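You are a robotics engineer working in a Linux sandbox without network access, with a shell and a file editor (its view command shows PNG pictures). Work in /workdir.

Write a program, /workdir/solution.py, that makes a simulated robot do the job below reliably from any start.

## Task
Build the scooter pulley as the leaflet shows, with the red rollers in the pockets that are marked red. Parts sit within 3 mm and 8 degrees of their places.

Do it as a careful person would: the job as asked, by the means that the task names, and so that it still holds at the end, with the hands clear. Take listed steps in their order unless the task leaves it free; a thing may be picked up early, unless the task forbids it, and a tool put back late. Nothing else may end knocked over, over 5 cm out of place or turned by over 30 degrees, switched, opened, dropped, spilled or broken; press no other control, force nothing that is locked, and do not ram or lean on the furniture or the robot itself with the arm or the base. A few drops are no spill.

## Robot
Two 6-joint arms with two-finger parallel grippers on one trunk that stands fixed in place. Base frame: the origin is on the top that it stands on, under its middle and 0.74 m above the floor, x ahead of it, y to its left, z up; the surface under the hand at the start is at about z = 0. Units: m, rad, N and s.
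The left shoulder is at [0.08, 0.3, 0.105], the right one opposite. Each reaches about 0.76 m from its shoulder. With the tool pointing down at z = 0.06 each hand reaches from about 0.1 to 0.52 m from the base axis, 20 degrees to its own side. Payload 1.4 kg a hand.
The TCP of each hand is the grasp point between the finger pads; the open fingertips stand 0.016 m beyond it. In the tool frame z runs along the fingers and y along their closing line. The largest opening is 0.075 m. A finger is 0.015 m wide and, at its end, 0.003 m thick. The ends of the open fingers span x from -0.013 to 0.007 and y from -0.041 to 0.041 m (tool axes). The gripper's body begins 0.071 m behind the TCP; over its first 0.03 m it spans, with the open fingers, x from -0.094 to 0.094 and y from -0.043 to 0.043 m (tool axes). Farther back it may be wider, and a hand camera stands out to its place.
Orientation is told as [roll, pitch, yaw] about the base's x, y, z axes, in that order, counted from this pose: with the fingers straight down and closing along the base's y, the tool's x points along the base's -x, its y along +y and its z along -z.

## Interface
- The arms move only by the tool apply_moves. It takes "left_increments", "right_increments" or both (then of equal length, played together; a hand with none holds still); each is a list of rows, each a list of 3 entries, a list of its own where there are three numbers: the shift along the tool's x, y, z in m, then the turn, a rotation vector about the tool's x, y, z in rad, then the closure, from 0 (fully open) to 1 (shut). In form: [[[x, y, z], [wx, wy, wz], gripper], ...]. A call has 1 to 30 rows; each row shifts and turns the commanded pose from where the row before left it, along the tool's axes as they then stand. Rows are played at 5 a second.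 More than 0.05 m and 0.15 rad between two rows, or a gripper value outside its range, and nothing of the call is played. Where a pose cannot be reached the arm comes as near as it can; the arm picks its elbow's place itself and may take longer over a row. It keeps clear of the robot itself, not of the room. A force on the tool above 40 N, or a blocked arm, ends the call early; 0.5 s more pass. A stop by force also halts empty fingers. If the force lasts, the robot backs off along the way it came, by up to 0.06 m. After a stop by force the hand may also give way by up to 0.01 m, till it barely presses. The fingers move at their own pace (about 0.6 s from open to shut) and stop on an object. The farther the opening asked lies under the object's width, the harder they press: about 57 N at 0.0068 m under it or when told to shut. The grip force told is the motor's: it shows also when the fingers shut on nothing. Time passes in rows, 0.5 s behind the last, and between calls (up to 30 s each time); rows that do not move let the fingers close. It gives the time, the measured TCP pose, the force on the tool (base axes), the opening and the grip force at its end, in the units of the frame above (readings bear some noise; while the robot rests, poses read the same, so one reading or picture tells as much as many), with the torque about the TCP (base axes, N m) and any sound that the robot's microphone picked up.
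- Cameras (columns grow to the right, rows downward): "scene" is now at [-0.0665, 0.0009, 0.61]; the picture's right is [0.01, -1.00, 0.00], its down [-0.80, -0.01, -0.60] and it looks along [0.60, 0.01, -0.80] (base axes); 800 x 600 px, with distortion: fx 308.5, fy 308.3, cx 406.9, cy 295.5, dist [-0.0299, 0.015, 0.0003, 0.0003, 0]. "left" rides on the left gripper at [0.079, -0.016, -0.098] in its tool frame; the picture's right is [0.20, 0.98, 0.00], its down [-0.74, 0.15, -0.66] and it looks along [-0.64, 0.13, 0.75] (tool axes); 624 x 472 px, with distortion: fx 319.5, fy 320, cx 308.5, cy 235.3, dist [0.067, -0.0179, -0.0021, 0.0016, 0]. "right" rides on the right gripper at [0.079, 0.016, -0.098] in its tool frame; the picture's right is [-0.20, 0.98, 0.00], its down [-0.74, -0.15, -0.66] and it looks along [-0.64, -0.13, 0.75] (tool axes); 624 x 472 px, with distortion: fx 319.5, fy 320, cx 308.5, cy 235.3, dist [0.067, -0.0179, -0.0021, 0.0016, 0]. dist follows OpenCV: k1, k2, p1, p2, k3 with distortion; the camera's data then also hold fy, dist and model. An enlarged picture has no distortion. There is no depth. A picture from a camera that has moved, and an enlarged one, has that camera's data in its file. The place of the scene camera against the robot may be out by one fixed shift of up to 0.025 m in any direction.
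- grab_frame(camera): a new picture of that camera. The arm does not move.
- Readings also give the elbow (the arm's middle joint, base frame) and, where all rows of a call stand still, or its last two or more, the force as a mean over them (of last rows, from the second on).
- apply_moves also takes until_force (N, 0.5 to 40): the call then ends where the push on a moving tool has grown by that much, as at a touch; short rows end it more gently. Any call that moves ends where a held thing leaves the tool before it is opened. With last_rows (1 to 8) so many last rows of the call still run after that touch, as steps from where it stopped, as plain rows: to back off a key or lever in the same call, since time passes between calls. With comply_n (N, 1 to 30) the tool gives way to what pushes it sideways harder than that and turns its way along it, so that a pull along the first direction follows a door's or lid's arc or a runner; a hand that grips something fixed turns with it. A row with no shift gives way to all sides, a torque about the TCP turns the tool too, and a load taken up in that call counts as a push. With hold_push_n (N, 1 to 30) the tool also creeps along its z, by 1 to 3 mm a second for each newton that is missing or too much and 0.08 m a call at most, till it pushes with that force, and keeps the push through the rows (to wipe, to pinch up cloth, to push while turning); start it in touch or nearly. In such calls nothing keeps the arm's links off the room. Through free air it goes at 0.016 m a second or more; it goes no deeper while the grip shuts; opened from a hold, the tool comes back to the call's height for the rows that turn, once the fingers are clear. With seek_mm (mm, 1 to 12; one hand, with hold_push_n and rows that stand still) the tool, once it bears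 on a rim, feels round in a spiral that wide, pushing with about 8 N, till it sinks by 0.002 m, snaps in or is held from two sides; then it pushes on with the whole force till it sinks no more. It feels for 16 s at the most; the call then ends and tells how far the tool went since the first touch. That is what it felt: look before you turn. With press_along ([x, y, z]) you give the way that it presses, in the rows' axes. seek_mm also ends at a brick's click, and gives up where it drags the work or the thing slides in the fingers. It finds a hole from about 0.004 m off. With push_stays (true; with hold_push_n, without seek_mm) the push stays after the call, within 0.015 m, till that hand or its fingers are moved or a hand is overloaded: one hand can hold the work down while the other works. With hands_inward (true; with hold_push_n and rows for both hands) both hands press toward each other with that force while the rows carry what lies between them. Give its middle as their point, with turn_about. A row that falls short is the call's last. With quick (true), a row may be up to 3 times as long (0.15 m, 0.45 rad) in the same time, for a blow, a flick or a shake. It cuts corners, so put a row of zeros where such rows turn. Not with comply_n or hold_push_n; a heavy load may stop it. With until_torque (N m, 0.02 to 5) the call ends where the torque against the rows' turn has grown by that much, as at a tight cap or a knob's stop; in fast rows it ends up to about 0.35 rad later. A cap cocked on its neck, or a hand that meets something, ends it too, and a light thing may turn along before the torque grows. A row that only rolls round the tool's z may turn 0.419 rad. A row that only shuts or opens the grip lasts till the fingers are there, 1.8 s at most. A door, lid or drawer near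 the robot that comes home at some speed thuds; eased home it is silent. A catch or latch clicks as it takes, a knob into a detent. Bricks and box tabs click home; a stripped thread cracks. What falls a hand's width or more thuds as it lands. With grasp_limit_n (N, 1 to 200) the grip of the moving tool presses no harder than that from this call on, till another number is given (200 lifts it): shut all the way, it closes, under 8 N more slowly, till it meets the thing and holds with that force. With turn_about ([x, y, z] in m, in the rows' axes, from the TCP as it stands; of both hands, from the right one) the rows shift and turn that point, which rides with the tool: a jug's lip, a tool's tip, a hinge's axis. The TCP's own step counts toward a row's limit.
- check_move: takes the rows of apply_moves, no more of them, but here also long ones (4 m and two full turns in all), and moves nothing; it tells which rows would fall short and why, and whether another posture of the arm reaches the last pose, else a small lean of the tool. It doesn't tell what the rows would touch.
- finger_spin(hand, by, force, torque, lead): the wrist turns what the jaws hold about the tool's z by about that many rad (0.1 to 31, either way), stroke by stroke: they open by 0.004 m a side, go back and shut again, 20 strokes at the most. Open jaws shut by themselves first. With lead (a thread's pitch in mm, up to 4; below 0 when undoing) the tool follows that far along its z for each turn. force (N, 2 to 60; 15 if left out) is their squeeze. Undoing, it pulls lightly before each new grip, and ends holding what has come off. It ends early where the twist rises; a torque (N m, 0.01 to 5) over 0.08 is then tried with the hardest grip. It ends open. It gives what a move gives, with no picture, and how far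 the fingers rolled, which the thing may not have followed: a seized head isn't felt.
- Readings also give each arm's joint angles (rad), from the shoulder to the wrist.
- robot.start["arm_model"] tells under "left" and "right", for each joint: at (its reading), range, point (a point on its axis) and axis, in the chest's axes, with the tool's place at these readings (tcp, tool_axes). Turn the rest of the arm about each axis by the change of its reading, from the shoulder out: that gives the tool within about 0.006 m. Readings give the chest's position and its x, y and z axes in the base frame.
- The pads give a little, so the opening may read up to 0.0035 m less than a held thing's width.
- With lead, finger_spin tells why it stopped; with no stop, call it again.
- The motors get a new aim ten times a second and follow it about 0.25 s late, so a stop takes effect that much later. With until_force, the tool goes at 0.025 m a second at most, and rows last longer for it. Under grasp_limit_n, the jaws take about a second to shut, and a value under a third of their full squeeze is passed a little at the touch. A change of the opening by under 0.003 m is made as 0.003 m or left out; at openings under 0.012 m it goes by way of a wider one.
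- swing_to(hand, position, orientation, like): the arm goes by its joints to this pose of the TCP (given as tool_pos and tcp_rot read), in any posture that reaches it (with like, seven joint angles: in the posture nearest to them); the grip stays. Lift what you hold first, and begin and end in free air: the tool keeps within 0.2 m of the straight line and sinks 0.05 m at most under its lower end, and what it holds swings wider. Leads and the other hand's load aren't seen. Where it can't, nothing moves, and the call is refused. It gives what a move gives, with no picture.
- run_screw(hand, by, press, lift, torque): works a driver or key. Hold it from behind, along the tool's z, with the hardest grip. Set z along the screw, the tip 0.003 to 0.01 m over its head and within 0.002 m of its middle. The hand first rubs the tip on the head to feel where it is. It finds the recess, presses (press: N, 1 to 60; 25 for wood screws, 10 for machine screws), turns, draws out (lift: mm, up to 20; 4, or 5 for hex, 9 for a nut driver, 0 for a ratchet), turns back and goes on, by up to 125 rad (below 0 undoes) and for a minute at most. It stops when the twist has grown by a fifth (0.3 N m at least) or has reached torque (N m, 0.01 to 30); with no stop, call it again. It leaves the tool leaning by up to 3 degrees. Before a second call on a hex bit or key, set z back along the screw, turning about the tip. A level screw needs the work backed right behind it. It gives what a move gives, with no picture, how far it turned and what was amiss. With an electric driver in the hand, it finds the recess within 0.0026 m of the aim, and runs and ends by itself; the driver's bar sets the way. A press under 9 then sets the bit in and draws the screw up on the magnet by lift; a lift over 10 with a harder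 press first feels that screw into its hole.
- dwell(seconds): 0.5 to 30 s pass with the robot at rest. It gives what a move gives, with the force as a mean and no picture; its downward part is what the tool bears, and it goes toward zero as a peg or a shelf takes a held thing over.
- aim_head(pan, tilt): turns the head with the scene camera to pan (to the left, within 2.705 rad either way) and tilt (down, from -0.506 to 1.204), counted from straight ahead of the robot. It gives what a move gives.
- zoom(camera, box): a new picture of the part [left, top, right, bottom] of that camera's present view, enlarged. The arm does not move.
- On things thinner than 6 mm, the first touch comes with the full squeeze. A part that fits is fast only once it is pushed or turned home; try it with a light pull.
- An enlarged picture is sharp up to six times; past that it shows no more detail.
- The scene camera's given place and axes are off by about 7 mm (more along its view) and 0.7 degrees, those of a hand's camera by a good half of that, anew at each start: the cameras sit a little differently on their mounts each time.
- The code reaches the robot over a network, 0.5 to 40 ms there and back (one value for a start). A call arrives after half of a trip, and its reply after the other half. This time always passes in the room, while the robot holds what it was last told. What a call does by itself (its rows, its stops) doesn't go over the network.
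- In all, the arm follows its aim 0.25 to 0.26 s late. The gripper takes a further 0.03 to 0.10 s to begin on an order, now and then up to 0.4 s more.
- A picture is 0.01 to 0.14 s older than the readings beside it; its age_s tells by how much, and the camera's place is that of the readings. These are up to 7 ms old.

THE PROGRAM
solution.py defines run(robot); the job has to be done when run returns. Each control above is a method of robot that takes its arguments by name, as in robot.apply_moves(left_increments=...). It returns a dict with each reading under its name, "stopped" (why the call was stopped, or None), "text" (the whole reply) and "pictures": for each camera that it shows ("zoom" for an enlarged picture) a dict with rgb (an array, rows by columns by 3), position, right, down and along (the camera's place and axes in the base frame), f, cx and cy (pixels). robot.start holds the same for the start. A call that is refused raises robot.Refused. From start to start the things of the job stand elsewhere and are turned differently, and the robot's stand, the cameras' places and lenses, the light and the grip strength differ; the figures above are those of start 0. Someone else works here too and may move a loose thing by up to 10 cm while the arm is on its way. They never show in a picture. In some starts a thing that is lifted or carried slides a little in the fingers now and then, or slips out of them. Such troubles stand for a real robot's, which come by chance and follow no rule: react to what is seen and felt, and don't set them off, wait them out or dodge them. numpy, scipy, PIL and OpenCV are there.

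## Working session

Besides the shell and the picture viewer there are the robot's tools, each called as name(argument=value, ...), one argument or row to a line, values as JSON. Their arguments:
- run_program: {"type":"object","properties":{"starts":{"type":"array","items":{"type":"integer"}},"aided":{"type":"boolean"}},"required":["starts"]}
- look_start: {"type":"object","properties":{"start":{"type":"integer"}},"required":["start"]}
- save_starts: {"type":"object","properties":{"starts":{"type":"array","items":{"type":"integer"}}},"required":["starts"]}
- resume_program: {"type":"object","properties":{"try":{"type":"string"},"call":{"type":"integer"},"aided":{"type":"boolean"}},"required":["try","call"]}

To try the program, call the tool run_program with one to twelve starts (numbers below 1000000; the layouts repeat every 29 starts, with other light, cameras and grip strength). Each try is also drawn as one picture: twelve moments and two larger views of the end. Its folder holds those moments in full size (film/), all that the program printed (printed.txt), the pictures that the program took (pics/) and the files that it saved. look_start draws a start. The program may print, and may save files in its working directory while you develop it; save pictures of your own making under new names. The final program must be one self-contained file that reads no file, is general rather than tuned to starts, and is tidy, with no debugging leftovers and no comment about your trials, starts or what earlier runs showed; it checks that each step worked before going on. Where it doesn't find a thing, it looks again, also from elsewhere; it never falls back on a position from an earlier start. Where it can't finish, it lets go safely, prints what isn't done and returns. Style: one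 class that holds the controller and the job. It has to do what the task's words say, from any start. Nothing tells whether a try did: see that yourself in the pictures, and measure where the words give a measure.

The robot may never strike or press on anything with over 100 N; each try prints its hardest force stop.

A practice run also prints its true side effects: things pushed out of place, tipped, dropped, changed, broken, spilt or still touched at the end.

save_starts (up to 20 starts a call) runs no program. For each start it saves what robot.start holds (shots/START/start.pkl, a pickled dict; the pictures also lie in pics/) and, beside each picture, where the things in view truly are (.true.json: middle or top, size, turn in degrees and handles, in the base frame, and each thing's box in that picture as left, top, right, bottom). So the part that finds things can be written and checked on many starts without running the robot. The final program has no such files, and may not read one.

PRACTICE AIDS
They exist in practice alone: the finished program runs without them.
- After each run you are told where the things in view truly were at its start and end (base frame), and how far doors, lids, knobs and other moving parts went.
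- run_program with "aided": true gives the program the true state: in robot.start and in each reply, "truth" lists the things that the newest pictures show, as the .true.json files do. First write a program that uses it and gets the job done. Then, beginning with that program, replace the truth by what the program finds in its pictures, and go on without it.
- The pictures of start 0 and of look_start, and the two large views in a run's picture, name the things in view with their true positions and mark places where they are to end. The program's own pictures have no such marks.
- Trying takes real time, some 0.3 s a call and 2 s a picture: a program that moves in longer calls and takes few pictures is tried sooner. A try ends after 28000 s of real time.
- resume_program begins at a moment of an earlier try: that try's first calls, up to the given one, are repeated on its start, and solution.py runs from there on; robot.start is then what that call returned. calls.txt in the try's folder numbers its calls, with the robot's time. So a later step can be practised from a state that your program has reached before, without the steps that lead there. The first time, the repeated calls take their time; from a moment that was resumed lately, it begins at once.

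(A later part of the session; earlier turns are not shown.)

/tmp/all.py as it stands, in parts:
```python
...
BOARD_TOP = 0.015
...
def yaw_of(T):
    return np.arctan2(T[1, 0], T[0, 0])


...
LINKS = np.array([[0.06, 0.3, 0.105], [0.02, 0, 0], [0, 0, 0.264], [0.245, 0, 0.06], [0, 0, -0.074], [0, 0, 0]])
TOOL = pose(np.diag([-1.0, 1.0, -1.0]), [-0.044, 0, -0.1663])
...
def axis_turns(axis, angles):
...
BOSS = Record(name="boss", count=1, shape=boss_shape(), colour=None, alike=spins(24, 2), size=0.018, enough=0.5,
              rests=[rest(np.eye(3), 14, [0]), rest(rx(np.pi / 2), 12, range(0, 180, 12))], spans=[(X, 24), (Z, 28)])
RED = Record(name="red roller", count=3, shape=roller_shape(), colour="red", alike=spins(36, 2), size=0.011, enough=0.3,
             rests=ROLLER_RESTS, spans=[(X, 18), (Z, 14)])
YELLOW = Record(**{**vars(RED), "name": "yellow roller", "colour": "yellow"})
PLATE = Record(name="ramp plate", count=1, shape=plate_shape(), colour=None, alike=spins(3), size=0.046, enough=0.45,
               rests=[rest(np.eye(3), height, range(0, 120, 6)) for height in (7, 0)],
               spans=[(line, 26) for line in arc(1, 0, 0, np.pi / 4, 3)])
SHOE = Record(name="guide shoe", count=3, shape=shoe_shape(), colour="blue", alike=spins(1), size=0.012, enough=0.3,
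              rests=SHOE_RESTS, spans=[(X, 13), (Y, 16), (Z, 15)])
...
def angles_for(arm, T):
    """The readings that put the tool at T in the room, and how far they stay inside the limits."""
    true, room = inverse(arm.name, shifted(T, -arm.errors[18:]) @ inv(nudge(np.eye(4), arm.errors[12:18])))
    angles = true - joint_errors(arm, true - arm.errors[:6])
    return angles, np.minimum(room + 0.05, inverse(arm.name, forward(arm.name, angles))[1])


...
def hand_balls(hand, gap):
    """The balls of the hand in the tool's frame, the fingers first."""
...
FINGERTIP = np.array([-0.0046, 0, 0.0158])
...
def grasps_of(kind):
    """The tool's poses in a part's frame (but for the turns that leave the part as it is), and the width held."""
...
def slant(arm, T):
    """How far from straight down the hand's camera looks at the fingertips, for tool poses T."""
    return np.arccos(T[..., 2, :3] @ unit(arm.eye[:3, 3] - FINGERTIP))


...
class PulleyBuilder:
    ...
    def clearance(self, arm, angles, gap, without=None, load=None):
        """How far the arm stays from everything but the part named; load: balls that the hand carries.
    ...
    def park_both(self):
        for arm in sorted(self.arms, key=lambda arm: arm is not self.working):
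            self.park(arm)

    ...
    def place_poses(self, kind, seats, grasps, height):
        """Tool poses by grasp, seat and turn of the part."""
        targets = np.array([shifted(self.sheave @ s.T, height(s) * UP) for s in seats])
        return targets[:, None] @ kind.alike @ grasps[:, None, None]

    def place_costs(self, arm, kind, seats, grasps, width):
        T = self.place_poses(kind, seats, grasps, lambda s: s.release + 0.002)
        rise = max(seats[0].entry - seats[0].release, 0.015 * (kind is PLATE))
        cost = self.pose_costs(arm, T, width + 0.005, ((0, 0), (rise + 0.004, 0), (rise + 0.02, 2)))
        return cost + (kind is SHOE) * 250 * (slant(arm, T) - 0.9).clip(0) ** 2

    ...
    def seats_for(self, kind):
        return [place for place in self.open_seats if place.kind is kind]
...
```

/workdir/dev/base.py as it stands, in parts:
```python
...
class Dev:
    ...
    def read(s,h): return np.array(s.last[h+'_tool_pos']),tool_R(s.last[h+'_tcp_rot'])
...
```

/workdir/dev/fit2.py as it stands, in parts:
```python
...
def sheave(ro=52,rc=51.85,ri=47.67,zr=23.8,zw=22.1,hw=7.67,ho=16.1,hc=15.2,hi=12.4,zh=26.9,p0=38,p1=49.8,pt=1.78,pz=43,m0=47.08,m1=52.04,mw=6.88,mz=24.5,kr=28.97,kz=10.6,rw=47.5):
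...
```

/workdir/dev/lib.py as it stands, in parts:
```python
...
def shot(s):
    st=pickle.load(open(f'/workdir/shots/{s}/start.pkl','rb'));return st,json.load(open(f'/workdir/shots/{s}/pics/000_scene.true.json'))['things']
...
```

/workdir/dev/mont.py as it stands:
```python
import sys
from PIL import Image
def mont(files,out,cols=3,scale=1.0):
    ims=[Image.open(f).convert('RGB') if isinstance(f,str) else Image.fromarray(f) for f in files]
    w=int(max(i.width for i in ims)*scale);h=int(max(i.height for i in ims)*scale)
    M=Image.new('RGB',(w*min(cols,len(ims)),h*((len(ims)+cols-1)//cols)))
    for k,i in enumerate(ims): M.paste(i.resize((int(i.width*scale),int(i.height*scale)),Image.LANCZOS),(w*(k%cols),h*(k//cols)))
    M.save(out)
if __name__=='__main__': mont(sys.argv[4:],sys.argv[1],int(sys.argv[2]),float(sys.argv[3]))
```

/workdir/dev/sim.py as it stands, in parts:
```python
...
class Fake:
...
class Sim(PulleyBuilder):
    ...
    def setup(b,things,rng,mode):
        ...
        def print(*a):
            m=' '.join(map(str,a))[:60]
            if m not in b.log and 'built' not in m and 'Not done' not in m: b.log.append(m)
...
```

View /workdir/runs/024_start27/film.png

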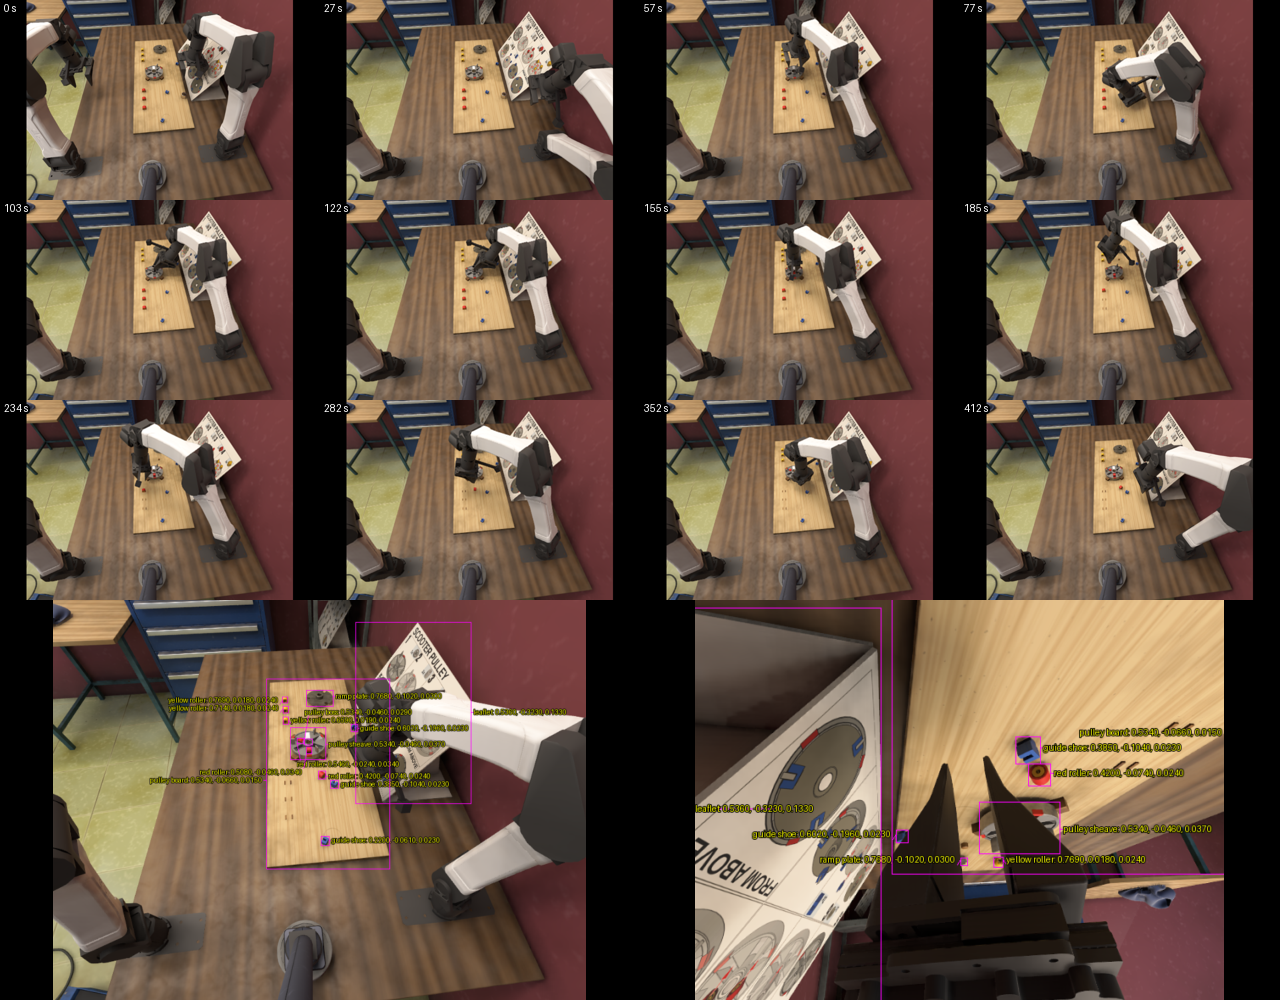

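```bash
cd /workdir && cat > dev/t_far.py <<'E'
import sys;A=sys.argv[1:];__name__='x'
exec(open('/workdir/dev/sim.py').read())
for s in map(int,A):
    st,things=shot(s);r=Fake(st);b=Sim(r);r.b=b;b.setup(things,np.random.default_rng(0),0)
    b.lying=[];b.park_both()
    for kind in (BOSS,RED,YELLOW,PLATE,SHOE):
        g,w=grasps_of(kind)
        for place in b.seats_for(kind):
            out=[]
            for arm in b.arms:
                c=b.place_costs(arm,kind,[place],g,w)
                k=np.unravel_index(np.argmin(c),c.shape)
                T=b.place_poses(kind,[place],g,lambda s:s.release+.002)[k]
                a,room=angles_for(arm,T)
                out.append(f"{arm.name} {c.min():5.2f} n={np.isfinite(c).sum():3d} "+(f"tilt {np.degrees(np.arccos(-T[2,2])):3.0f} roll {np.degrees(a[5]):4.0f} lean {np.degrees(a[4]):4.0f} slant {np.degrees(slant(arm,T)):3.0f} room {room:.2f} clr {b.clearance(arm,a,w+.005)*1e3:.1f}" if np.isfinite(c.min()) else ' '*56))
            print(s,f'{kind.name[:6]:6s} {np.degrees(yaw_of(b.sheave@place.axes)):5.0f}',' | '.join(out))
        for place in b.seats_for(kind): b.built.append(Record(kind=kind,T=place.home,seat=place))
E
python dev/t_far.py 1 25 27
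```

```text
1 boss     179 left  1.91 n= 24 tilt  35 roll    7 lean    5 slant  71 room 0.85 clr 2.7 | right  0.04 n= 74 tilt  14 roll -111 lean   13 slant  23 room 0.12 clr 5.1
1 red ro   179 left  2.37 n=  3 tilt  30 roll   39 lean   20 slant  66 room 0.43 clr 1.8 | right  0.73 n=  5 tilt  10 roll  -30 lean   -5 slant  46 room 0.21 clr 3.3
1 red ro   -61 left  3.28 n=  2 tilt  40 roll  -19 lean  -16 slant  76 room 0.74 clr 1.2 | right   inf n=  0                                                         
1 red ro    59 left   inf n=  0                                                          | right  1.83 n=  4 tilt  20 roll   29 lean   10 slant  56 room 0.21 clr 2.5
1 yellow  -121 left   inf n=  0                                                          | right  0.73 n=  5 tilt  10 roll   31 lean    5 slant  46 room 0.21 clr 3.3
1 yellow    -1 left  3.28 n=  2 tilt  40 roll   34 lean   25 slant  76 room 0.41 clr 1.2 | right  1.74 n=  4 tilt  20 roll  -28 lean  -10 slant  56 room 0.21 clr 2.5
1 yellow   119 left  2.37 n=  3 tilt  30 roll  -23 lean  -13 slant  66 room 0.69 clr 1.8 | right   inf n=  0                                                         
1 ramp p  -151 left  0.20 n= 28 tilt  49 roll  104 lean  -48 slant  14 room 0.24 clr 3.8 | right  0.04 n= 83 tilt  14 roll -111 lean   13 slant  23 room 0.12 clr 10.6
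1 guide   -151 left   inf n=  0                                                          | right  0.27 n=  6 tilt  14 roll    1 lean    0 slant  50 room 0.42 clr 4.1
1 guide    -31 left 55.92 n=  2 tilt  42 roll    6 lean    6 slant  78 room 0.81 clr 3.1 | right  1.31 n=  7 tilt  21 roll  115 lean  -19 slant  16 room 0.04 clr 4.3
1 guide     89 left  1.52 n=  5 tilt  28 roll  116 lean  -26 slant  10 room 0.04 clr 4.0 | right  0.90 n=  8 tilt  21 roll -114 lean   19 slant  16 room 0.07 clr 4.3
25 boss     177 left  1.18 n= 27 tilt  28 roll   -8 lean   -4 slant  64 room 0.44 clr 3.3 | right  0.00 n= 87 tilt  14 roll  110 lean  -13 slant  23 room 0.15 clr 5.1
25 red ro   177 left  2.36 n=  3 tilt  30 roll   39 lean   20 slant  66 room 0.57 clr 1.8 | right  0.74 n=  5 tilt  10 roll  -33 lean   -5 slant  46 room 0.28 clr 3.3
25 red ro   -63 left  3.27 n=  2 tilt  40 roll  -20 lean  -16 slant  76 room 0.92 clr 1.2 | right   inf n=  0                                                         
25 red ro    57 left   inf n=  0                                                          | right  1.51 n=  4 tilt  20 roll   26 lean    9 slant  56 room 0.43 clr 2.5
25 yellow  -123 left   inf n=  0                                                          | right  0.74 n=  5 tilt  10 roll   29 lean    5 slant  46 room 0.30 clr 3.3
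25 yellow    -3 left  3.27 n=  2 tilt  40 roll   34 lean   25 slant  76 room 0.64 clr 1.2 | right  1.51 n=  4 tilt  20 roll  -30 lean  -10 slant  56 room 0.42 clr 2.5
25 yellow   117 left  2.36 n=  3 tilt  30 roll  -24 lean  -13 slant  66 room 0.73 clr 1.8 | right   inf n=  0                                                         
25 ramp p  -153 left  0.13 n= 35 tilt  42 roll  103 lean  -41 slant   9 room 0.24 clr 5.3 | right  0.00 n= 99 tilt  14 roll  110 lean  -13 slant  23 room 0.15 clr 10.6
25 guide   -153 left   inf n=  0                                                          | right  0.14 n=  7 tilt   7 roll   -2 lean   -0 slant  43 room 0.23 clr 4.3
25 guide    -33 left 30.44 n=  3 tilt  35 roll    6 lean    4 slant  71 room 0.34 clr 3.3 | right  0.43 n=  8 tilt  21 roll  112 lean  -20 slant  16 room 0.10 clr 4.3
25 guide     87 left  1.14 n=  8 tilt  28 roll  115 lean  -26 slant  10 room 0.06 clr 4.0 | right  3.07 n=  6 tilt  28 roll -116 lean   26 slant  10 room 0.04 clr 1.8
27 boss     180 left  1.91 n= 18 tilt  35 roll   20 lean   13 slant  71 room 0.49 clr 2.7 | right  0.04 n= 48 tilt  21 roll -109 lean   20 slant  16 room 0.16 clr 4.4
27 red ro   180 left  2.84 n=  3 tilt  30 roll   37 lean   19 slant  66 room 0.19 clr 1.8 | right  1.51 n=  4 tilt  20 roll  -29 lean  -10 slant  56 room 0.43 clr 2.5
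27 red ro   -60 left  3.28 n=  2 tilt  40 roll  -21 lean  -17 slant  76 room 0.42 clr 1.2 | right   inf n=  0                                                         
27 red ro    60 left   inf n=  0                                                          | right  2.36 n=  3 tilt  30 roll   30 lean   16 slant  66 room 0.43 clr 1.8
27 yellow  -120 left   inf n=  0                                                          | right  1.51 n=  4 tilt  20 roll   33 lean   11 slant  56 room 0.40 clr 2.5
27 yellow    -0 left  4.18 n=  2 tilt  40 roll   33 lean   24 slant  76 room 0.16 clr 1.2 | right  2.36 n=  3 tilt  30 roll  -26 lean  -14 slant  66 room 0.47 clr 1.8
27 yellow   120 left  2.37 n=  3 tilt  30 roll  -24 lean  -13 slant  66 room 0.51 clr 1.8 | right   inf n=  0                                                         
27 ramp p  -150 left  0.94 n= 24 tilt  35 roll    6 lean    4 slant  71 room 0.59 clr 9.7 | right  0.06 n= 55 tilt  49 roll   93 lean  -49 slant  15 room 0.30 clr 5.3
27 guide   -150 left   inf n=  0                                                          | right  0.54 n=  6 tilt  14 roll    2 lean    0 slant  50 room 0.28 clr 4.1
27 guide    -30 left 55.95 n=  2 tilt  42 roll    5 lean    5 slant  78 room 0.53 clr 3.1 | right  3.30 n=  4 tilt  28 roll  116 lean  -25 slant  10 room 0.03 clr 1.8
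27 guide     90 left  1.05 n=  5 tilt  28 roll  114 lean  -26 slant  10 room 0.07 clr 4.0 | right  2.08 n=  4 tilt  28 roll -112 lean   26 slant  10 room 0.10 clr 1.8
```

```bash
cd /workdir && cat > dev/t_env.py <<'E'
exec(open('/workdir/dev/lib.py').read())
hand='left'
P,L,Ro=[np.radians(x).ravel() for x in np.meshgrid(np.arange(-90,-30,1.),np.arange(-40,41,2.),np.arange(-117,118,3.))]
R=(axis_turns(1,P)@axis_turns(0,L)@axis_turns(2,Ro)@TOOL)
tip=(R@np.r_[FINGERTIP,1])[:,:3]+(axis_turns(1,P)@np.r_[LINKS[4],1])[:,:3]
hb=hand_balls(hand,0.025)[26:]
hz=((hb[:,:3]-FINGERTIP)@R[:,2,:3].T).T-hb[:,3]
beta=np.degrees(np.arcsin(R[:,2,1]))
for name,h,ax in (('roller',0.010,22),('plate',0.017,None)):
    z4=BOARD_TOP+h-tip[:,2]-0.105
    out=0.02+np.sqrt(0.5135**2-z4**2)+tip[:,0];reach=np.hypot(out,tip[:,1])
    ok=hz.min(1)+h>0.001
    off=np.zeros(len(P))
    if ax is not None:
        a=np.radians(ax)+np.arctan2(tip[:,1],out);off=np.degrees(np.arcsin(R[:,0,1]*np.cos(a)+R[:,1,1]*np.sin(a)))
    for tol in (3,15) if ax else (1,):
      for sg in (1,-1):
        for bm in (2,10,20,25,30,35,40,45,50,60,70):
            k=np.argmax(reach*(ok&(np.abs(off)<tol)&(sg*beta<bm)&(sg*beta>-2)))
            print(name,'tol',tol,f'beta {beta[k]:4.0f} reach {reach[k]:.3f} pitch {np.degrees(P[k]):.0f} lean {np.degrees(L[k]):.0f} roll {np.degrees(Ro[k]):.0f} elev {np.degrees(np.arcsin(-R[k,2,2])):.0f} off {off[k]:.0f} ball {hz[k].argmin()}')
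E
python dev/t_env.py
```

```text
roller tol 3 beta   -1 reach 0.667 pitch -44 lean 16 roll 18 elev 44 off 1 ball 12
roller tol 3 beta   -1 reach 0.667 pitch -44 lean 16 roll 18 elev 44 off 1 ball 12
roller tol 3 beta   -1 reach 0.667 pitch -44 lean 16 roll 18 elev 44 off 1 ball 12
roller tol 3 beta   -1 reach 0.667 pitch -44 lean 16 roll 18 elev 44 off 1 ball 12
roller tol 3 beta   -1 reach 0.667 pitch -44 lean 16 roll 18 elev 44 off 1 ball 12
roller tol 3 beta   -1 reach 0.667 pitch -44 lean 16 roll 18 elev 44 off 1 ball 12
roller tol 3 beta   -1 reach 0.667 pitch -44 lean 16 roll 18 elev 44 off 1 ball 12
roller tol 3 beta   -1 reach 0.667 pitch -44 lean 16 roll 18 elev 44 off 1 ball 12
roller tol 3 beta   -1 reach 0.667 pitch -44 lean 16 roll 18 elev 44 off 1 ball 12
roller tol 3 beta   -1 reach 0.667 pitch -44 lean 16 roll 18 elev 44 off 1 ball 12
roller tol 3 beta   -1 reach 0.667 pitch -44 lean 16 roll 18 elev 44 off 1 ball 12
roller tol 3 beta   -1 reach 0.667 pitch -44 lean 16 roll 18 elev 44 off 1 ball 12
roller tol 3 beta  -10 reach 0.682 pitch -47 lean 12 roll 24 elev 42 off -1 ball 12
roller tol 3 beta  -19 reach 0.700 pitch -51 lean 6 roll 30 elev 39 off -2 ball 12
roller tol 3 beta  -24 reach 0.709 pitch -53 lean 4 roll 33 elev 37 off -3 ball 12
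roller tol 3 beta  -29 reach 0.717 pitch -55 lean 0 roll 36 elev 35 off -2 ball 12
roller tol 3 beta  -33 reach 0.724 pitch -57 lean -2 roll 39 elev 33 off -2 ball 12
roller tol 3 beta  -39 reach 0.733 pitch -60 lean -8 roll 42 elev 30 off -0 ball 12
roller tol 3 beta  -45 reach 0.743 pitch -63 lean -8 roll 48 elev 27 off -2 ball 12
roller tol 3 beta  -49 reach 0.748 pitch -65 lean -10 roll 51 elev 25 off -2 ball 12
roller tol 3 beta  -49 reach 0.748 pitch -65 lean -10 roll 51 elev 25 off -2 ball 12
roller tol 3 beta  -49 reach 0.748 pitch -65 lean -10 roll 51 elev 25 off -2 ball 12
roller tol 15 beta   -2 reach 0.675 pitch -46 lean 10 roll 12 elev 43 off 9 ball 12
roller tol 15 beta   -2 reach 0.675 pitch -46 lean 10 roll 12 elev 43 off 9 ball 12
roller tol 15 beta   -2 reach 0.675 pitch -46 lean 10 roll 12 elev 43 off 9 ball 12
roller tol 15 beta   -2 reach 0.675 pitch -46 lean 10 roll 12 elev 43 off 9 ball 12
roller tol 15 beta   -2 reach 0.675 pitch -46 lean 10 roll 12 elev 43 off 9 ball 12
roller tol 15 beta   -2 reach 0.675 pitch -46 lean 10 roll 12 elev 43 off 9 ball 12
roller tol 15 beta   -2 reach 0.675 pitch -46 lean 10 roll 12 elev 43 off 9 ball 12
roller tol 15 beta   -2 reach 0.675 pitch -46 lean 10 roll 12 elev 43 off 9 ball 12
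roller tol 15 beta   -2 reach 0.675 pitch -46 lean 10 roll 12 elev 43 off 9 ball 12
roller tol 15 beta   55 reach 0.739 pitch -51 lean -26 roll -117 elev 34 off 15 ball 3
roller tol 15 beta   60 reach 0.739 pitch -53 lean -34 roll -114 elev 30 off 15 ball 3
roller tol 15 beta   -2 reach 0.675 pitch -46 lean 10 roll 12 elev 43 off 9 ball 12
roller tol 15 beta   -9 reach 0.685 pitch -48 lean 6 roll 18 elev 42 off 6 ball 12
roller tol 15 beta  -19 reach 0.700 pitch -51 lean 6 roll 30 elev 39 off -2 ball 12
roller tol 15 beta  -25 reach 0.711 pitch -53 lean 10 roll 39 elev 36 off -9 ball 12
roller tol 15 beta  -29 reach 0.720 pitch -55 lean 8 roll 42 elev 35 off -9 ball 12
roller tol 15 beta  -35 reach 0.731 pitch -58 lean 4 roll 45 elev 32 off -8 ball 12
roller tol 15 beta  -40 reach 0.741 pitch -60 lean 12 roll 54 elev 29 off -15 ball 12
roller tol 15 beta  -45 reach 0.750 pitch -63 lean 4 roll 54 elev 27 off -10 ball 12
roller tol 15 beta  -48 reach 0.758 pitch -65 lean 10 roll 60 elev 25 off -13 ball 12
roller tol 15 beta  -51 reach 0.762 pitch -66 lean 10 roll 63 elev 24 off -14 ball 2
roller tol 15 beta  -51 reach 0.762 pitch -66 lean 10 roll 63 elev 24 off -14 ball 2
plate tol 1 beta    2 reach 0.686 pitch -49 lean -4 roll -6 elev 41 off 0 ball 12
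plate tol 1 beta    9 reach 0.686 pitch -49 lean 0 roll -12 elev 41 off 0 ball 12
plate tol 1 beta   20 reach 0.692 pitch -49 lean -8 roll -33 elev 41 off 0 ball 12
plate tol 1 beta   24 reach 0.698 pitch -50 lean -8 roll -39 elev 40 off 0 ball 12
plate tol 1 beta   30 reach 0.707 pitch -52 lean -4 roll -42 elev 38 off 0 ball 12
plate tol 1 beta   35 reach 0.715 pitch -53 lean -8 roll -51 elev 37 off 0 ball 12
plate tol 1 beta   40 reach 0.728 pitch -48 lean 4 roll -117 elev 42 off 0 ball 3
plate tol 1 beta   45 reach 0.737 pitch -50 lean -4 roll -117 elev 40 off 0 ball 3
plate tol 1 beta   49 reach 0.747 pitch -53 lean -10 roll -117 elev 36 off 0 ball 3
plate tol 1 beta   60 reach 0.762 pitch -65 lean -6 roll -75 elev 25 off 0 ball 12
plate tol 1 beta   67 reach 0.772 pitch -66 lean -14 roll -96 elev 23 off 0 ball 5
plate tol 1 beta    2 reach 0.686 pitch -49 lean -4 roll -6 elev 41 off 0 ball 12
plate tol 1 beta   -9 reach 0.695 pitch -51 lean 4 roll 15 elev 39 off 0 ball 12
plate tol 1 beta  -19 reach 0.710 pitch -54 lean 4 roll 27 elev 36 off 0 ball 12
plate tol 1 beta  -25 reach 0.719 pitch -56 lean 4 roll 33 elev 34 off 0 ball 12
plate tol 1 beta  -30 reach 0.726 pitch -57 lean 14 roll 45 elev 32 off 0 ball 12
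plate tol 1 beta  -34 reach 0.737 pitch -60 lean 8 roll 45 elev 30 off 0 ball 12
plate tol 1 beta  -40 reach 0.747 pitch -63 lean 4 roll 48 elev 27 off 0 ball 12
plate tol 1 beta  -44 reach 0.755 pitch -65 lean 8 roll 54 elev 25 off 0 ball 12
plate tol 1 beta  -50 reach 0.763 pitch -68 lean 4 roll 57 elev 22 off 0 ball 12
plate tol 1 beta  -55 reach 0.772 pitch -71 lean 8 roll 63 elev 19 off 0 ball 2
plate tol 1 beta  -67 reach 0.772 pitch -66 lean 14 roll 96 elev 23 off 0 ball 2
```

```bash
cd /workdir && cat dev/zooms.py; cat src/30_vision.py; grep -n "sight\|picked" runs/024_start20/trace.txt | cut -c1-100
```

```text
# zooms.py run start n n n ... : montage of pictures with the best rated fit drawn
exec(open('/workdir/dev/lib.py').read())
L,F=load2(*sys.argv[1:3]);ims=[]
ns=list(map(int,sys.argv[3:]))
if not ns: print([(n,e['kw']['camera'][0]) for n,e in enumerate(L) if e['name']=='zoom'].__repr__().replace(' ','').replace("'",''));sys.exit()
for n in ns:
    v=pic(L,n);im=v.rgb.copy();fs=[f for f in F if f['call']==n and f['tag']=='rate']
    if fs:
        f=max(fs,key=lambda f:f['q']);p,a=seen_outline(v,SHAPES[f['name']],f['seen'],None,.001)
        for u,w in np.round(project(v,apply(f['seen'],p))).astype(int): cv2.circle(im,(u,w),1,(0,255,0),-1)
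    im=cv2.resize(im,(468,354),interpolation=cv2.INTER_AREA);cv2.putText(im,f"{n} {f['q']:.2f}" if fs else str(n),(4,16),0,.55,(255,255,255),2);ims.append(im)
mont(ims,'/tmp/m.png',3)
# ---------------------------------------------------------------- pictures

def view_of(picture):
    """A picture with its lens, and the camera's pose as the robot tells it."""
    axes = np.column_stack([picture["right"], picture["down"], picture["along"]])
    told = pose(Rotation.from_matrix(axes).as_matrix(), picture["position"])
    return Record(rgb=picture["rgb"], f=np.array([picture["f"], picture.get("fy", picture["f"])]),
                  centre=np.array([picture["cx"], picture["cy"]]) - PIXEL_MIDDLE,
                  dist=np.asarray(picture.get("dist", np.zeros(5)), float),
                  size=np.array(picture["rgb"].shape[1::-1]),
                  told=told, camera=told, screens=np.zeros((0, 3, 3)), slopes={}, changes=None)


def project(view, points):
    """Pixels of points that are given in the camera's axes."""
    points = np.asarray(points, float)
    x, y = np.moveaxis(points[..., :2] / np.maximum(points[..., 2:], 1e-3), -1, 0)
    k1, k2, p1, p2, _ = view.dist
    r2 = np.minimum(x * x + y * y, 3.0)
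    radial = 1 + k1 * r2 + k2 * r2 * r2
    u = x * radial + 2 * p1 * x * y + p2 * (r2 + 2 * x * x)
    v = y * radial + 2 * p2 * x * y + p1 * (r2 + 2 * y * y)
    return np.stack([u, v], -1) * view.f + view.centre


def rays(view, pixels):
    """Directions, in the camera's axes, of the lines of sight through pixels."""
    flat = (np.reshape(pixels, (-1, 1, 2)) - view.centre) / view.f
    flat = cv2.undistortPoints(flat, np.eye(3), view.dist)[:, 0]
    return np.c_[flat, np.ones(len(flat))]


def onto_level(view, camera, pixels, z):
    """Where the lines of sight through pixels meet the level z."""
    d = rays(view, pixels) @ camera[:3, :3].T
    return camera[:3, 3] + d * ((z - camera[2, 3]) / np.minimum(d[:, 2], -1e-3))[:, None]


def inside(view, pixels, margin=0.0):
    return np.all((pixels >= margin) & (pixels <= view.size - 1 - margin), -1)


def sample(image, pixels):
    pixels = np.asarray(pixels, np.float32)
    return cv2.remap(image, pixels[..., 0], pixels[..., 1], cv2.INTER_LINEAR, borderMode=cv2.BORDER_REPLICATE)


def slopes(view, blur):
    """How brightness and two hues change along the columns and the rows, in units of the grain."""
    if blur not in view.slopes:
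        r, g, b = np.moveaxis(np.log(view.rgb.astype(np.float32) + 25), -1, 0)
        image = cv2.GaussianBlur(np.dstack([(r + 2 * g + b) / 4, 0.8 * (r - b), 0.8 * (r + b - 2 * g)]), (0, 0), blur)
        gx, gy = (cv2.Sobel(image, cv2.CV_32F, i, 1 - i) for i in (1, 0))
        grain = np.median(np.sqrt((gx[::3, ::3] ** 2 + gy[::3, ::3] ** 2).sum(-1))) + 0.02 / blur
        view.slopes[blur] = gx / grain, gy / grain
    return view.slopes[blur]


def hidden(points, faces, slack=0.0006):
    """Which points lie behind a face; all in the camera's axes."""
    out = np.zeros(len(points), bool)
    faces = faces[(faces[:, :, 2] > 0.005).any(1)]
    if not len(faces) or not len(points):
        return out
    a, b, c = faces.transpose(1, 0, 2)
    sides = np.stack([np.cross(b, c), np.cross(c, a), np.cross(a, b)])
    volume = np.einsum("ij,ij->i", a, sides[0])
    keep = np.abs(volume) > 1e-13
    sides = (sides[:, keep] / volume[keep, None]).astype(np.float32)
    near = (points - slack * unit(points)).astype(np.float32)
    w = sides @ near.T
    return ((w.min(0) > 0) & (w.sum(0) > 1)).any(0)


def silhouette(profile, eye):
    """The lines along which a round body turns away from the eye."""
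    far, side = max(np.hypot(eye[0], eye[1]), 1e-6), np.arctan2(eye[1], eye[0])
    (r, z), (dr, dz) = profile[:-1].T, np.diff(profile, axis=0).T
    half = np.arccos(np.clip((dz * r + dr * (eye[2] - z)) / (np.maximum(dz, 1e-9) * far), -1, 1))
    lines = []
    for a in (side + half, side - half):
        for k in range(len(half)):
            if 0 < half[k] < np.pi:
                lines.append([[[q * np.cos(a[k]), q * np.sin(a[k]), h] for q, h in profile[k:k + 2]]])
            if k and half[k] != half[k - 1]:
                lines.append(path(arc(r[k], z[k], a[k - 1], a[k], 24)).lines)
    return lines


def outline(s, eye, step):
    """Points and directions along the lines of a shape, as seen from eye; in the shape's axes."""
    lines = np.concatenate([s.lines] + [line for profile in s.barrels for line in silhouette(profile, eye)])
    along = lines[:, 1] - lines[:, 0]
    length = np.linalg.norm(along, axis=1)
    ends = np.cumsum(length)
    at = np.arange(step / 2, ends[-1], step)
    i = np.searchsorted(ends, at)
    return lines[i, 1] - along[i] * ((ends[i] - at) / length[i])[:, None], along[i] / length[i, None]


def seen_outline(view, s, T, screens, step):
    """The part of the outline that shows when the shape stands at T in the camera's axes."""
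    points, along = outline(s, inv(T)[:3, 3], step)
    there = apply(T, points)
    keep = inside(view, project(view, there), 4) & (there[:, 2] > 0.02)
    keep &= np.linalg.norm(np.cross(unit(there), along @ T[:3, :3].T), axis=1) > 0.25
    keep[keep] = ~hidden(there[keep], apply(T, s.faces))
    if screens is not None:
        keep[keep] = ~hidden(there[keep], screens)
    return points[keep], along[keep]


def pixels_and_normals(view, T, points, along):
    pixels = project(view, apply(T, points))
    tangent = unit(project(view, apply(T, points + 1e-4 * along)) - pixels)
    return pixels, np.c_[tangent[:, 1], -tangent[:, 0]]


def edge_strength(view, blur, pixels, normals):
    """How much the picture looks like an edge across the normals, in units of the grain."""
    gx, gy = (sample(g, pixels) for g in slopes(view, blur))
    nx, ny = normals[..., :1, None], normals[..., 1:, None]
    across = np.linalg.norm(gx * nx + gy * ny, axis=-1)
    lengthwise = np.linalg.norm(gx * ny - gy * nx, axis=-1)
    return np.maximum(across - lengthwise, 0)


def edge_peaks(view, blur, pixels, normals, reach):
    """Offsets of the edges along each normal, and their weights."""
    offsets = np.linspace(-reach, reach, 41)
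    e = edge_strength(view, blur, pixels[:, None] + offsets[None, :, None] * normals[:, None], normals)
    left, mid, right = e[:, :-2], e[:, 1:-1], e[:, 2:]
    peak = (mid >= left) & (mid > right)
    bend = np.where(peak, 2 * mid - left - right, 1)
    at = offsets[1:-1] + np.where(peak, (right - left) / (2 * bend), 0) * (offsets[1] - offsets[0])
    return at, peak * mid ** 2 / (mid ** 2 + 4) * np.sqrt(np.minimum(mid, 25) / 4)


def fit_pose(view, s, T, prior, screens=None, spreads=(0.0012, 0.0007, 0.0004, 0.00025), step=0.0008):
    """Moves a shape from T (camera's axes) till its lines lie on the picture's edges.

    prior is the information matrix of a nudge from T. The result holds the pose, the
    length of the outline that shows and the share of it that found an edge.
    """
    start = T
    scale = view.f[0] / T[2, 3]
    for spread in spreads:
        sigma = max(spread * scale, 0.7)
        blur = 1.0 if sigma < 2.2 else 1.6 if sigma < 5 else 3.0
        points, along = seen_outline(view, s, T, screens, step)
        if len(points) < 12:
            return Record(T=start, length=0.0, share=0.0)
        pixels, normals = pixels_and_normals(view, T, points, along)
        at, weight = edge_peaks(view, blur, pixels, normals, 3.5 * sigma)
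        J = np.stack([((project(view, apply(nudge(T, d), points)) - pixels) * normals).sum(1) / 1e-5
                      for d in 1e-5 * np.eye(6)], 1)
        off, d = between(start, T), np.zeros(6)
        for _ in range(8):
            gap = at - (J @ d)[:, None]
            w = weight * np.exp(-0.5 * (gap / sigma) ** 2)
            total = w.sum(1)
            trust = total / (total + 0.25)
            pull = (w * gap).sum(1) / (total + 1e-9)
            info = (J.T * trust) @ J / (EDGE_NOISE * sigma) ** 2
            d += np.linalg.solve(info + prior, J.T @ (trust * pull) / (EDGE_NOISE * sigma) ** 2 - prior @ (off + d))
        T = nudge(T, d)
    return Record(T=T, length=len(points) * step, share=float(trust.mean()))


def loose(shift, turn):
    """Information matrix for spreads of a shift (m) and a turn (rad); each one number or three."""
    return np.diag(1 / np.r_[np.broadcast_to(shift, 3), np.broadcast_to(turn, 3)] ** 2)


def edge_maps(view, blur):
    """For twelve directions of the normal, how edge-like each pixel is, from 0 to 1."""
    if ("maps", blur) not in view.slopes:
        gx, gy = slopes(view, blur)
        xx, xy, yy = (gx * gx).sum(-1), (gx * gy).sum(-1), (gy * gy).sum(-1)
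        turns = np.arange(12) * np.pi / 12
        across = [np.sqrt(np.abs(c * c * xx + 2 * c * s * xy + s * s * yy))
                  for c, s in zip(np.cos(turns).tolist(), np.sin(turns).tolist())]
        edges = [np.maximum(across[k] - across[k - 6], 0) for k in range(12)]
        view.slopes["maps", blur] = [np.pad((e / (e + 4))[1:-1, 1:-1], 1) for e in edges]
    return view.slopes["maps", blur]


def edge_score(view, pitch, pixels, normals):
    """Mean edge-likeness of an outline (rows) in each of many placings (columns) that lie pitch pixels apart."""
    maps = edge_maps(view, 1.0 if pitch < 1.5 else 1.6 if pitch < 3 else 3.0)
    turn = np.round(np.arctan2(normals[:, 1], normals[:, 0]) / np.pi * 12).astype(int) % 12
    return sum(sample(maps[k], pixels[turn == k]).sum(0) for k in np.unique(turn)) / len(pixels)


def slide_search(view, s, T, reach, screens=None, step=0.001, grid=0.0005):
    """Slides the outline over the picture, up to reach (m) each way: the best pose and its score."""
    points, along = seen_outline(view, s, T, screens, step)
    if len(points) < 12:
        return T, 0.0
    scale = view.f[0] / T[2, 3]
    pixels, normals = pixels_and_normals(view, T, points, along)
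    pitch = max(grid * scale, 1.0)
    line = np.arange(-reach * scale, reach * scale + pitch, pitch)
    shifts = np.stack(np.meshgrid(line, line), -1).reshape(-1, 2)
    score = edge_score(view, pitch, pixels[:, None] + shifts[None], normals)
    sight = unit(rays(view, project(view, T[:3, 3]) + shifts[np.argmax(score)])[0])
    return pose(T[:3, :3], sight * np.linalg.norm(T[:3, 3])), float(score.max())


2:[37] sight bos0.68[-56.3,123.5,15.4]/0
3:[39] == picked boss left  cost 0.41 gap 22.9 at [-5.3,-0.0,19.1] t 78.0
11:[65] sight red0.53[-61.9,238.6,10.5]/90
12:[69] == picked red roller left  cost 0.66 gap 13.0 at [-3.3,-0.0,13.6] t 135.4
20:[93] sight red0.81[-7.4,141.8,7.3]/90
21:[95] == picked red roller left  cost 0.5 gap 13.0 at [-3.5,-0.0,13.5] t 172.0
28:[116] sight red0.58[-32.2,190.0,8.4]/90
29:[118] == picked red roller left  cost 0.73 gap 13.0 at [-3.7,-0.0,14.7] t 211.9
35:[136] sight yel0.77[119.3,-77.9,8.6]/90
36:[138] == picked yellow roller left  cost 0.5 gap 13.0 at [-4.1,0.0,13.8] t 242.5
42:[156] sight yel0.78[173.7,-175.6,8.6]/90
43:[159] == picked yellow roller left  cost 0.61 gap 13.0 at [-4.2,0.0,13.3] t 276.2
49:[177] sight yel0.76[145.7,-124.6,6.5]/90
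50:[179] == picked yellow roller left  cost 0.57 gap 13.3 at [-3.3,-0.0,15.0] t 309.2
56:[196] sight ram0.67[72.4,-231.6,5.2]/0
57:[198] == picked ramp plate left  cost 0.64 gap 25.1 at [-7.7,-0.0,23.8] t 337.9
61:[215] sight gui0.71[-136.4,152.8,9.0]/1
62:[217] == picked guide shoe left  cost 0.56 gap 15.2 at [-4.8,-0.0,14.0] t 370.2
71:[249] sight gui0.71[-204.9,266.2,10.6]/0
72:[251] == picked guide shoe left  cost 0.9 gap 15.2 at [-4.1,0.0,16.9] t 423.7
78:[272] sight gui0.71[-99.5,-79.8,8.4]/0
79:[277] == picked guide shoe left  cost 0.99 gap 15.2 at [-2.4,-0.0,17.4] t 469.4
```

```bash
cd /workdir && cat src/40_finding.py
```

```text
# ---------------------------------------------------------------- finding things in a picture
# view.camera is the camera's pose in the room, view.screens are the faces known to stand in the way,
# view.changes is a mask, where there is one, of what is new in the scene.

FLATTERY = 0.12  # what the pulley's own edges add to the quality of a grey part that is fitted on it


def colour_mask(view, colour, distance):
    """The pixels of a colour; a roller's brass core and its pale glint, at that distance, are filled in."""
    if colour not in view.slopes:
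        r, g, b = np.moveaxis(np.log(cv2.GaussianBlur(view.rgb.astype(np.float32), (0, 0), 0.7) + 10), -1, 0)
        gaps = np.ones((2 * int(0.0045 * view.f[0] / distance) + 1,) * 2, np.uint8)
        if colour == "red":
            mask = (r - g > 0.62) & (g - b < 0.55 * (r - g))
            mask = cv2.morphologyEx(mask.astype(np.uint8), cv2.MORPH_CLOSE, gaps) & (r - b > 0.35)
        elif colour == "yellow":
            mask = (g - b > 0.78) & (r - g < 0.45 * (g - b))
            mask = cv2.morphologyEx(mask.astype(np.uint8), cv2.MORPH_CLOSE, gaps) & (g - b > 0.4)
        else:
            mask = (b - r > 0.42) & (b - g > 0.2)
        view.slopes[colour] = mask.astype(np.uint8)
    return view.slopes[colour]


def painted(view, faces):
    """The pixels that faces, given in the camera's axes, cover."""
    mask = np.zeros(view.rgb.shape[:2], np.uint8)
    corners = np.round(16 * project(view, faces[(faces[:, :, 2] > 0.005).all(1)])).astype(np.int32)
    for triangle in corners:
        cv2.fillConvexPoly(mask, triangle, 1, shift=4)
    return mask


def colour_match(view, kind, T):
    """How well, from 0 to 1, a part at T (camera's axes) and the patch of its colour cover each other."""
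    body = painted(view, apply(T, kind.shape.faces))
    near = cv2.dilate(body, np.ones((3, 3), np.uint8), iterations=int(0.003 * view.f[0] / T[2, 3]) + 1)
    rows, columns = np.nonzero(near)
    pick = slice(None, None, len(rows) // 1500 + 1)
    rows, columns = rows[pick], columns[pick]
    if len(rows) < 10:
        return 0.0
    coloured, covered = colour_mask(view, kind.colour, T[2, 3])[rows, columns] > 0, body[rows, columns] > 0
    sight, rgb = unit(rays(view, np.c_[columns, rows])), view.rgb[rows, columns] + 10.0
    maybe_hidden, surely_hidden = (hidden(sight * (np.linalg.norm(T[:3, 3]) - share * kind.size), view.screens)
                                   for share in (0.3, 1.1))
    coloured |= covered & (kind is SHOE) & (rgb[:, 2] > 1.1 * rgb[:, 0])
    shown = coloured | ~maybe_hidden & (rgb.max(1) > 50)
    return ((coloured & covered) * (1 - 0.5 * surely_hidden)).sum() / max(((coloured | covered) & shown).sum(), 1)


def level_prior(T, shift=0.01, height=0.002, tilt=0.01, yaw=0.3):
    """Information, for nudges of T (room's axes), that it stays on its level."""
    turn = np.kron(np.eye(2), T[:3, :3])
    return turn.T @ loose([shift, shift, height], [tilt, tilt, yaw]) @ turn


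def level_search(view, s, T, reach, step, grid=0.0007):
    """Shifts a shape on its level (room's axes), up to reach each way: the best score and its pose."""
    into = inv(view.camera)
    points, along = seen_outline(view, s, into @ T, view.screens, step)
    if len(points) < 12:
        return 0.0, T
    scale = view.f[0] / (into @ T)[2, 3]
    grid = max(1.2 / scale, grid)
    line = np.arange(-reach, reach + grid / 2, grid)
    shifts = np.stack(np.meshgrid(line, line, [0]), -1).reshape(-1, 3)
    pixels, normals = pixels_and_normals(view, into @ T, points, along)
    flow = np.stack([project(view, apply(into @ shifted(T, d), points)) - pixels for d in 1e-3 * np.eye(3)], 1) / 1e-3
    score = edge_score(view, grid * scale, pixels[:, None] + shifts @ flow, normals)
    return float(score.max()), shifted(T, shifts[np.argmax(score)])


def fit_in_room(view, s, T, prior, coarse=0.0012):
    """fit_pose for a pose in the room's axes; the result also holds the pose in the camera's axes."""
    seen = inv(view.camera) @ T
    step = max(0.0008, 1.5 * seen[2, 3] / view.f[0])
    fit = fit_pose(view, s, seen, prior, view.screens, np.geomspace(coarse, 0.00022, 4 + (coarse > 0.0015)), step)
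    fit.seen, fit.T = fit.T, view.camera @ fit.T
    return fit


def best_fit(view, s, guesses, reach, keep=3, **level):
    """Fits of the guesses whose outlines suit the picture best after a search on their level."""
    step = max(0.0012, np.ptp(s.faces[..., 0]) / 30)
    ranked = sorted((level_search(view, s, T, reach, step) for T in guesses), key=lambda found: -found[0])
    return [fit_in_room(view, s, T, level_prior(T, **level), 0.0016) for _, T in ranked[:keep]]


def best_slide(view, s, T, reach):
    """A fit for a camera whose own pose is known only roughly."""
    slides = []
    for yaw in np.array([-2, -1, 0, 1, 2]) * (0.02 + reach):
        seen = inv(view.camera) @ T @ pose(rz(yaw))
        slides += [slide_search(view, s, pose(seen[:3, :3], seen[:3, 3] * (1 + more * reach)), reach, None, 0.004, 0.0012)
                   for more in (-1.6, -0.8, 0, 0.8, 1.6)]
    fits = [fit_in_room(view, s, view.camera @ seen, loose(0.02, 0.1), 0.0025)
            for seen, _ in sorted(slides, key=lambda found: -found[1])[:4]]
    return max(fits, key=lambda fit: fit.share)


def rate(view, kind, fit):
    """Gives a fit its quality: from its edges, and from its colour or else from how much of it shows and is new."""
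    fit.quality = fit.share * min(fit.length / (6 * kind.size), 1)
    if kind.colour and fit.length:
        fit.quality = np.sqrt(fit.share) * colour_match(view, kind, fit.seen) ** 2
    elif view.changes:
        body = painted(view.changes, apply(fit.seen, kind.shape.faces))
        fit.quality *= min(1.4 * (body * view.changes.mask).sum() / max(body.sum(), 1), 1)
    return fit


def favourite(fits, lead=1.1):
    """The first of the fits, unless another is better by that factor."""
    best = max(fits, key=lambda fit: fit.quality)
    return best if best.quality > lead * fits[0].quality else fits[0]


def spot(view, kind, pixel, rests, level):
    """The best fit of a part that lies, in any of its ways, on a level at about this pixel."""
    fits = []
    for way in rests:
        middle = onto_level(view, view.camera, pixel, level + way.height)[0]
        guesses = [pose(rz(yaw) @ way.R, middle) for yaw in way.yaws]
        for fit in best_fit(view, kind.shape, guesses, 0.003 if kind.colour else 0.012, height=0.002):
            rate(view, kind, fit).quality -= 0.04 * (way is not kind.rests[0])
            fits.append(fit)
    return max(fits, key=lambda fit: fit.quality)


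def tumbled(view, kind, fit, pixel, level):
    """The fit, or a better one of the part lying askew on that level at about this pixel."""
    leans = [rot(axis) for k in range(1, 6) for axis in arc(0.11 * k, 0, count=6 * k)[1:]]
    tilts = [rot(axis) for tilt in (0.17, 0.45) for axis in arc(tilt, 0, count=7)[1:]]
    for stage in range(3):
        if not 0.3 * kind.enough < fit.quality < 0.65:
            break
        R = fit.T[:3, :3]
        if kind is PLATE:
            turns = R @ spins(60)[:20, :3, :3] if stage else leans @ R
        else:
            turns = [np.eye(3), *tilts, *Rotation.random(0 if stage else 90, 0).as_matrix()] @ R
        heights = level - (kind.shape.faces @ turns[:, 2].T).min((0, 1))
        guesses = [pose(R, onto_level(view, view.camera, pixel, height)[0]) for R, height in zip(turns, heights)]
        reach = 0.004 if stage or kind.colour else 0.4 * kind.size
        fits = best_fit(view, kind.shape, guesses, reach, keep=len(guesses) // 15 + 3, height=0.002, tilt=0.2)
        fit, before = favourite([fit] + [rate(view, kind, other) for other in fits]), fit
        if fit is before:
            break
        pixel = project(view, fit.seen[:3, 3])
    return fit


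def on_board(board, points, margin=0.0):
    return np.all(np.abs(apply(inv(board), points)[..., :2]) < BOARD_HALF + margin, -1)


def board_spots(board, apart, margin=0.0):
    """The middles of cells that cover the board and a margin round it."""
    x, y = (np.linspace(-half, half, 2 * int(np.ceil(2 * half / apart)) + 1)[1::2] for half in BOARD_HALF + margin)
    return apply(board, np.stack(np.meshgrid(x, y, [0]), -1).reshape(-1, 3))


def from_above(view, image, middle, reach, grid):
    """An image as it lies on the level of middle: the cells' places and what they show."""
    line = np.arange(-reach, reach, grid)
    places = middle + np.stack(np.meshgrid(line, line, [0]), -1)[:, :, 0]
    there = apply(inv(view.camera), places)
    pixels = project(view, there)
    return places, sample(image, pixels), inside(view, pixels) & (there[..., 2] > 0.5 * np.abs(there[..., :2]).max(-1))


def peaks(places, score, apart, count):
    """The places of the highest scores that lie some cells apart."""
    top = (score == cv2.dilate(score, np.ones((2 * apart + 1,) * 2, np.uint8))) & (score > 0)
    return places[top][np.argsort(-score[top])[:count]]


def grey_discs(view, level, count):
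    """Places where something grey, of the size of the sheave or the plate, has light wood round it."""
    grid = 0.004
    wood = view.rgb[..., 1].astype(np.float32) - view.rgb[..., 2]
    places, wood, shown = from_above(view, wood, np.array([0.3, 0, level]), 0.7, grid)
    middle = cv2.filter2D(wood, -1, (lambda disc: disc / disc.sum())(cv2.circle(np.zeros((21, 21)), (10, 10), 10, 1, -1)))
    wood = cv2.blur(wood, (5, 5))
    ring = [np.roll(wood, tuple(np.round(d[:2]).astype(int)), (0, 1)) for d in arc(0.072 / grid, 0, count=12)[1:]]
    return peaks(places, (np.percentile(ring, 35, axis=0) - middle).astype(np.float32) * shown, 10, count)


def changed_pixels(before, now):
    """Where two pictures from one spot differ."""
    gain = cv2.GaussianBlur(np.log((now.rgb + np.float32(25)) / (before.rgb + np.float32(25))), (0, 0), 0.7)
    mask = (np.abs(gain - np.median(gain, (0, 1))).max(-1) > 0.13).astype(np.float32)
    return cv2.morphologyEx(mask, cv2.MORPH_CLOSE, np.ones((3, 3)))


def patches(view, size, count):
    """Places at which the view's mask has a patch of about this radius."""
    grid = 0.002
    places, mask, shown = from_above(view, view.mask, np.array([0.3, 0, BOARD_TOP + 0.015]), 0.7, grid)
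    inner, outer = (cv2.GaussianBlur(mask, (0, 0), share * size / grid) for share in (0.55, 1.1))
    return peaks(places, (inner - outer - 0.1) * shown, int(size / grid), count)


def candidates(view, kind, board, margin):
    """Pixels at which such a part may lie on the board or within a margin round it."""
    into = inv(view.camera)
    if kind is PLATE:
        places = grey_discs(view, BOARD_TOP + 0.008, 3)
    elif kind is BOSS:
        cells = board_spots(board, 0.06, margin) + kind.rests[0].height * UP
        cells = cells[inside(view, project(view, apply(into, cells)))]
        found = [level_search(view, kind.shape, pose(None, cell), 0.042, 0.003, 0.0012) for cell in cells]
        places = np.reshape([T[:3, 3] for _, T in sorted(found, key=lambda f: -f[0])], (-1, 3))
    else:
        distance = apply(into, onto_level(view, view.camera, view.size / 2, BOARD_TOP))[0, 2]
        mask = cv2.morphologyEx(colour_mask(view, kind.colour, distance), cv2.MORPH_CLOSE, np.ones((5, 5), np.uint8))
        stats = cv2.connectedComponentsWithStats(mask)[2]
        places = onto_level(view, view.camera, stats[:, :2] + (stats[:, 2:4] - 1) / 2, BOARD_TOP + 0.008)
        area = stats[:, 4] * (apply(into, places)[:, 2] / view.f[0] / kind.size) ** 2
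        places = places[(area > 0.5) & (area < 5)]
    places = places[on_board(board, places, margin) & (unit(view.camera[:3, 3] - places)[:, 2] > 0.4)]
    places = apply(into, places)
    pixels, half = project(view, places), min(kind.size, 0.02) * view.f[0] / places[:, 2:]
    return pixels[inside(view, pixels, half) & ~hidden(places, view.screens, 0.05)]


def marked_pockets(view, seen):
    """Which of the six pockets have a red mark on the rim."""
    marks = apply(seen, arc(0.0495, 0.0244, count=6)[:6])
    r, g, _ = sample(cv2.blur(np.log(view.rgb.astype(np.float32) + 10), (3, 3)), project(view, marks)[None])[0].T
    return [k for k in range(6) if r[k] - g[k] > np.min(r - g) + 0.4]


def find_board(view, sheave):
    """The board's pose; its fixture holds the sheave a little off its middle."""
    guesses = [pose(rz(yaw), sheave[:3, 3]) @ pose(None, [0, 0.02, 0]) for yaw in np.radians(np.arange(0, 360, 1.5))]
    _, T = max((level_search(view, BOARD, T, 0.005, 0.012) for T in guesses), key=lambda found: found[0])
    return fit_in_room(view, BOARD, T, level_prior(T, height=0.003), 0.006)


def find_leaflet(view, board):
    """The pose of the leaflet's stand, which is behind the board."""
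    guesses = [board @ pose(rz(yaw), [x, 0.26, -BOARD_TOP]) for x in np.arange(-0.2, 0.21, 0.04) for yaw in (-0.04, 0, 0.04)]
    _, T = max((level_search(view, LEAFLET, T, 0.025, 0.01) for T in guesses), key=lambda found: found[0])
    return fit_in_room(view, LEAFLET, T, level_prior(T, height=0.003), 0.006)
```

```bash
cd /workdir && python dev/zooms.py 24 20 136 156 177 196 93 116 && ls runs/024_start20 runs/024_start20/film
```

```text
runs/024_start20:
calls.txt
film
film.png
log2.pkl
pics
printed.txt
solution.py
trace.txt

runs/024_start20/film:
00_0s.png
01_32s.png
02_62s.png
03_83s.png
04_109s.png
05_142s.png
06_178s.png
07_224s.png
08_276s.png
09_345s.png
10_431s.png
11_505s.png
```

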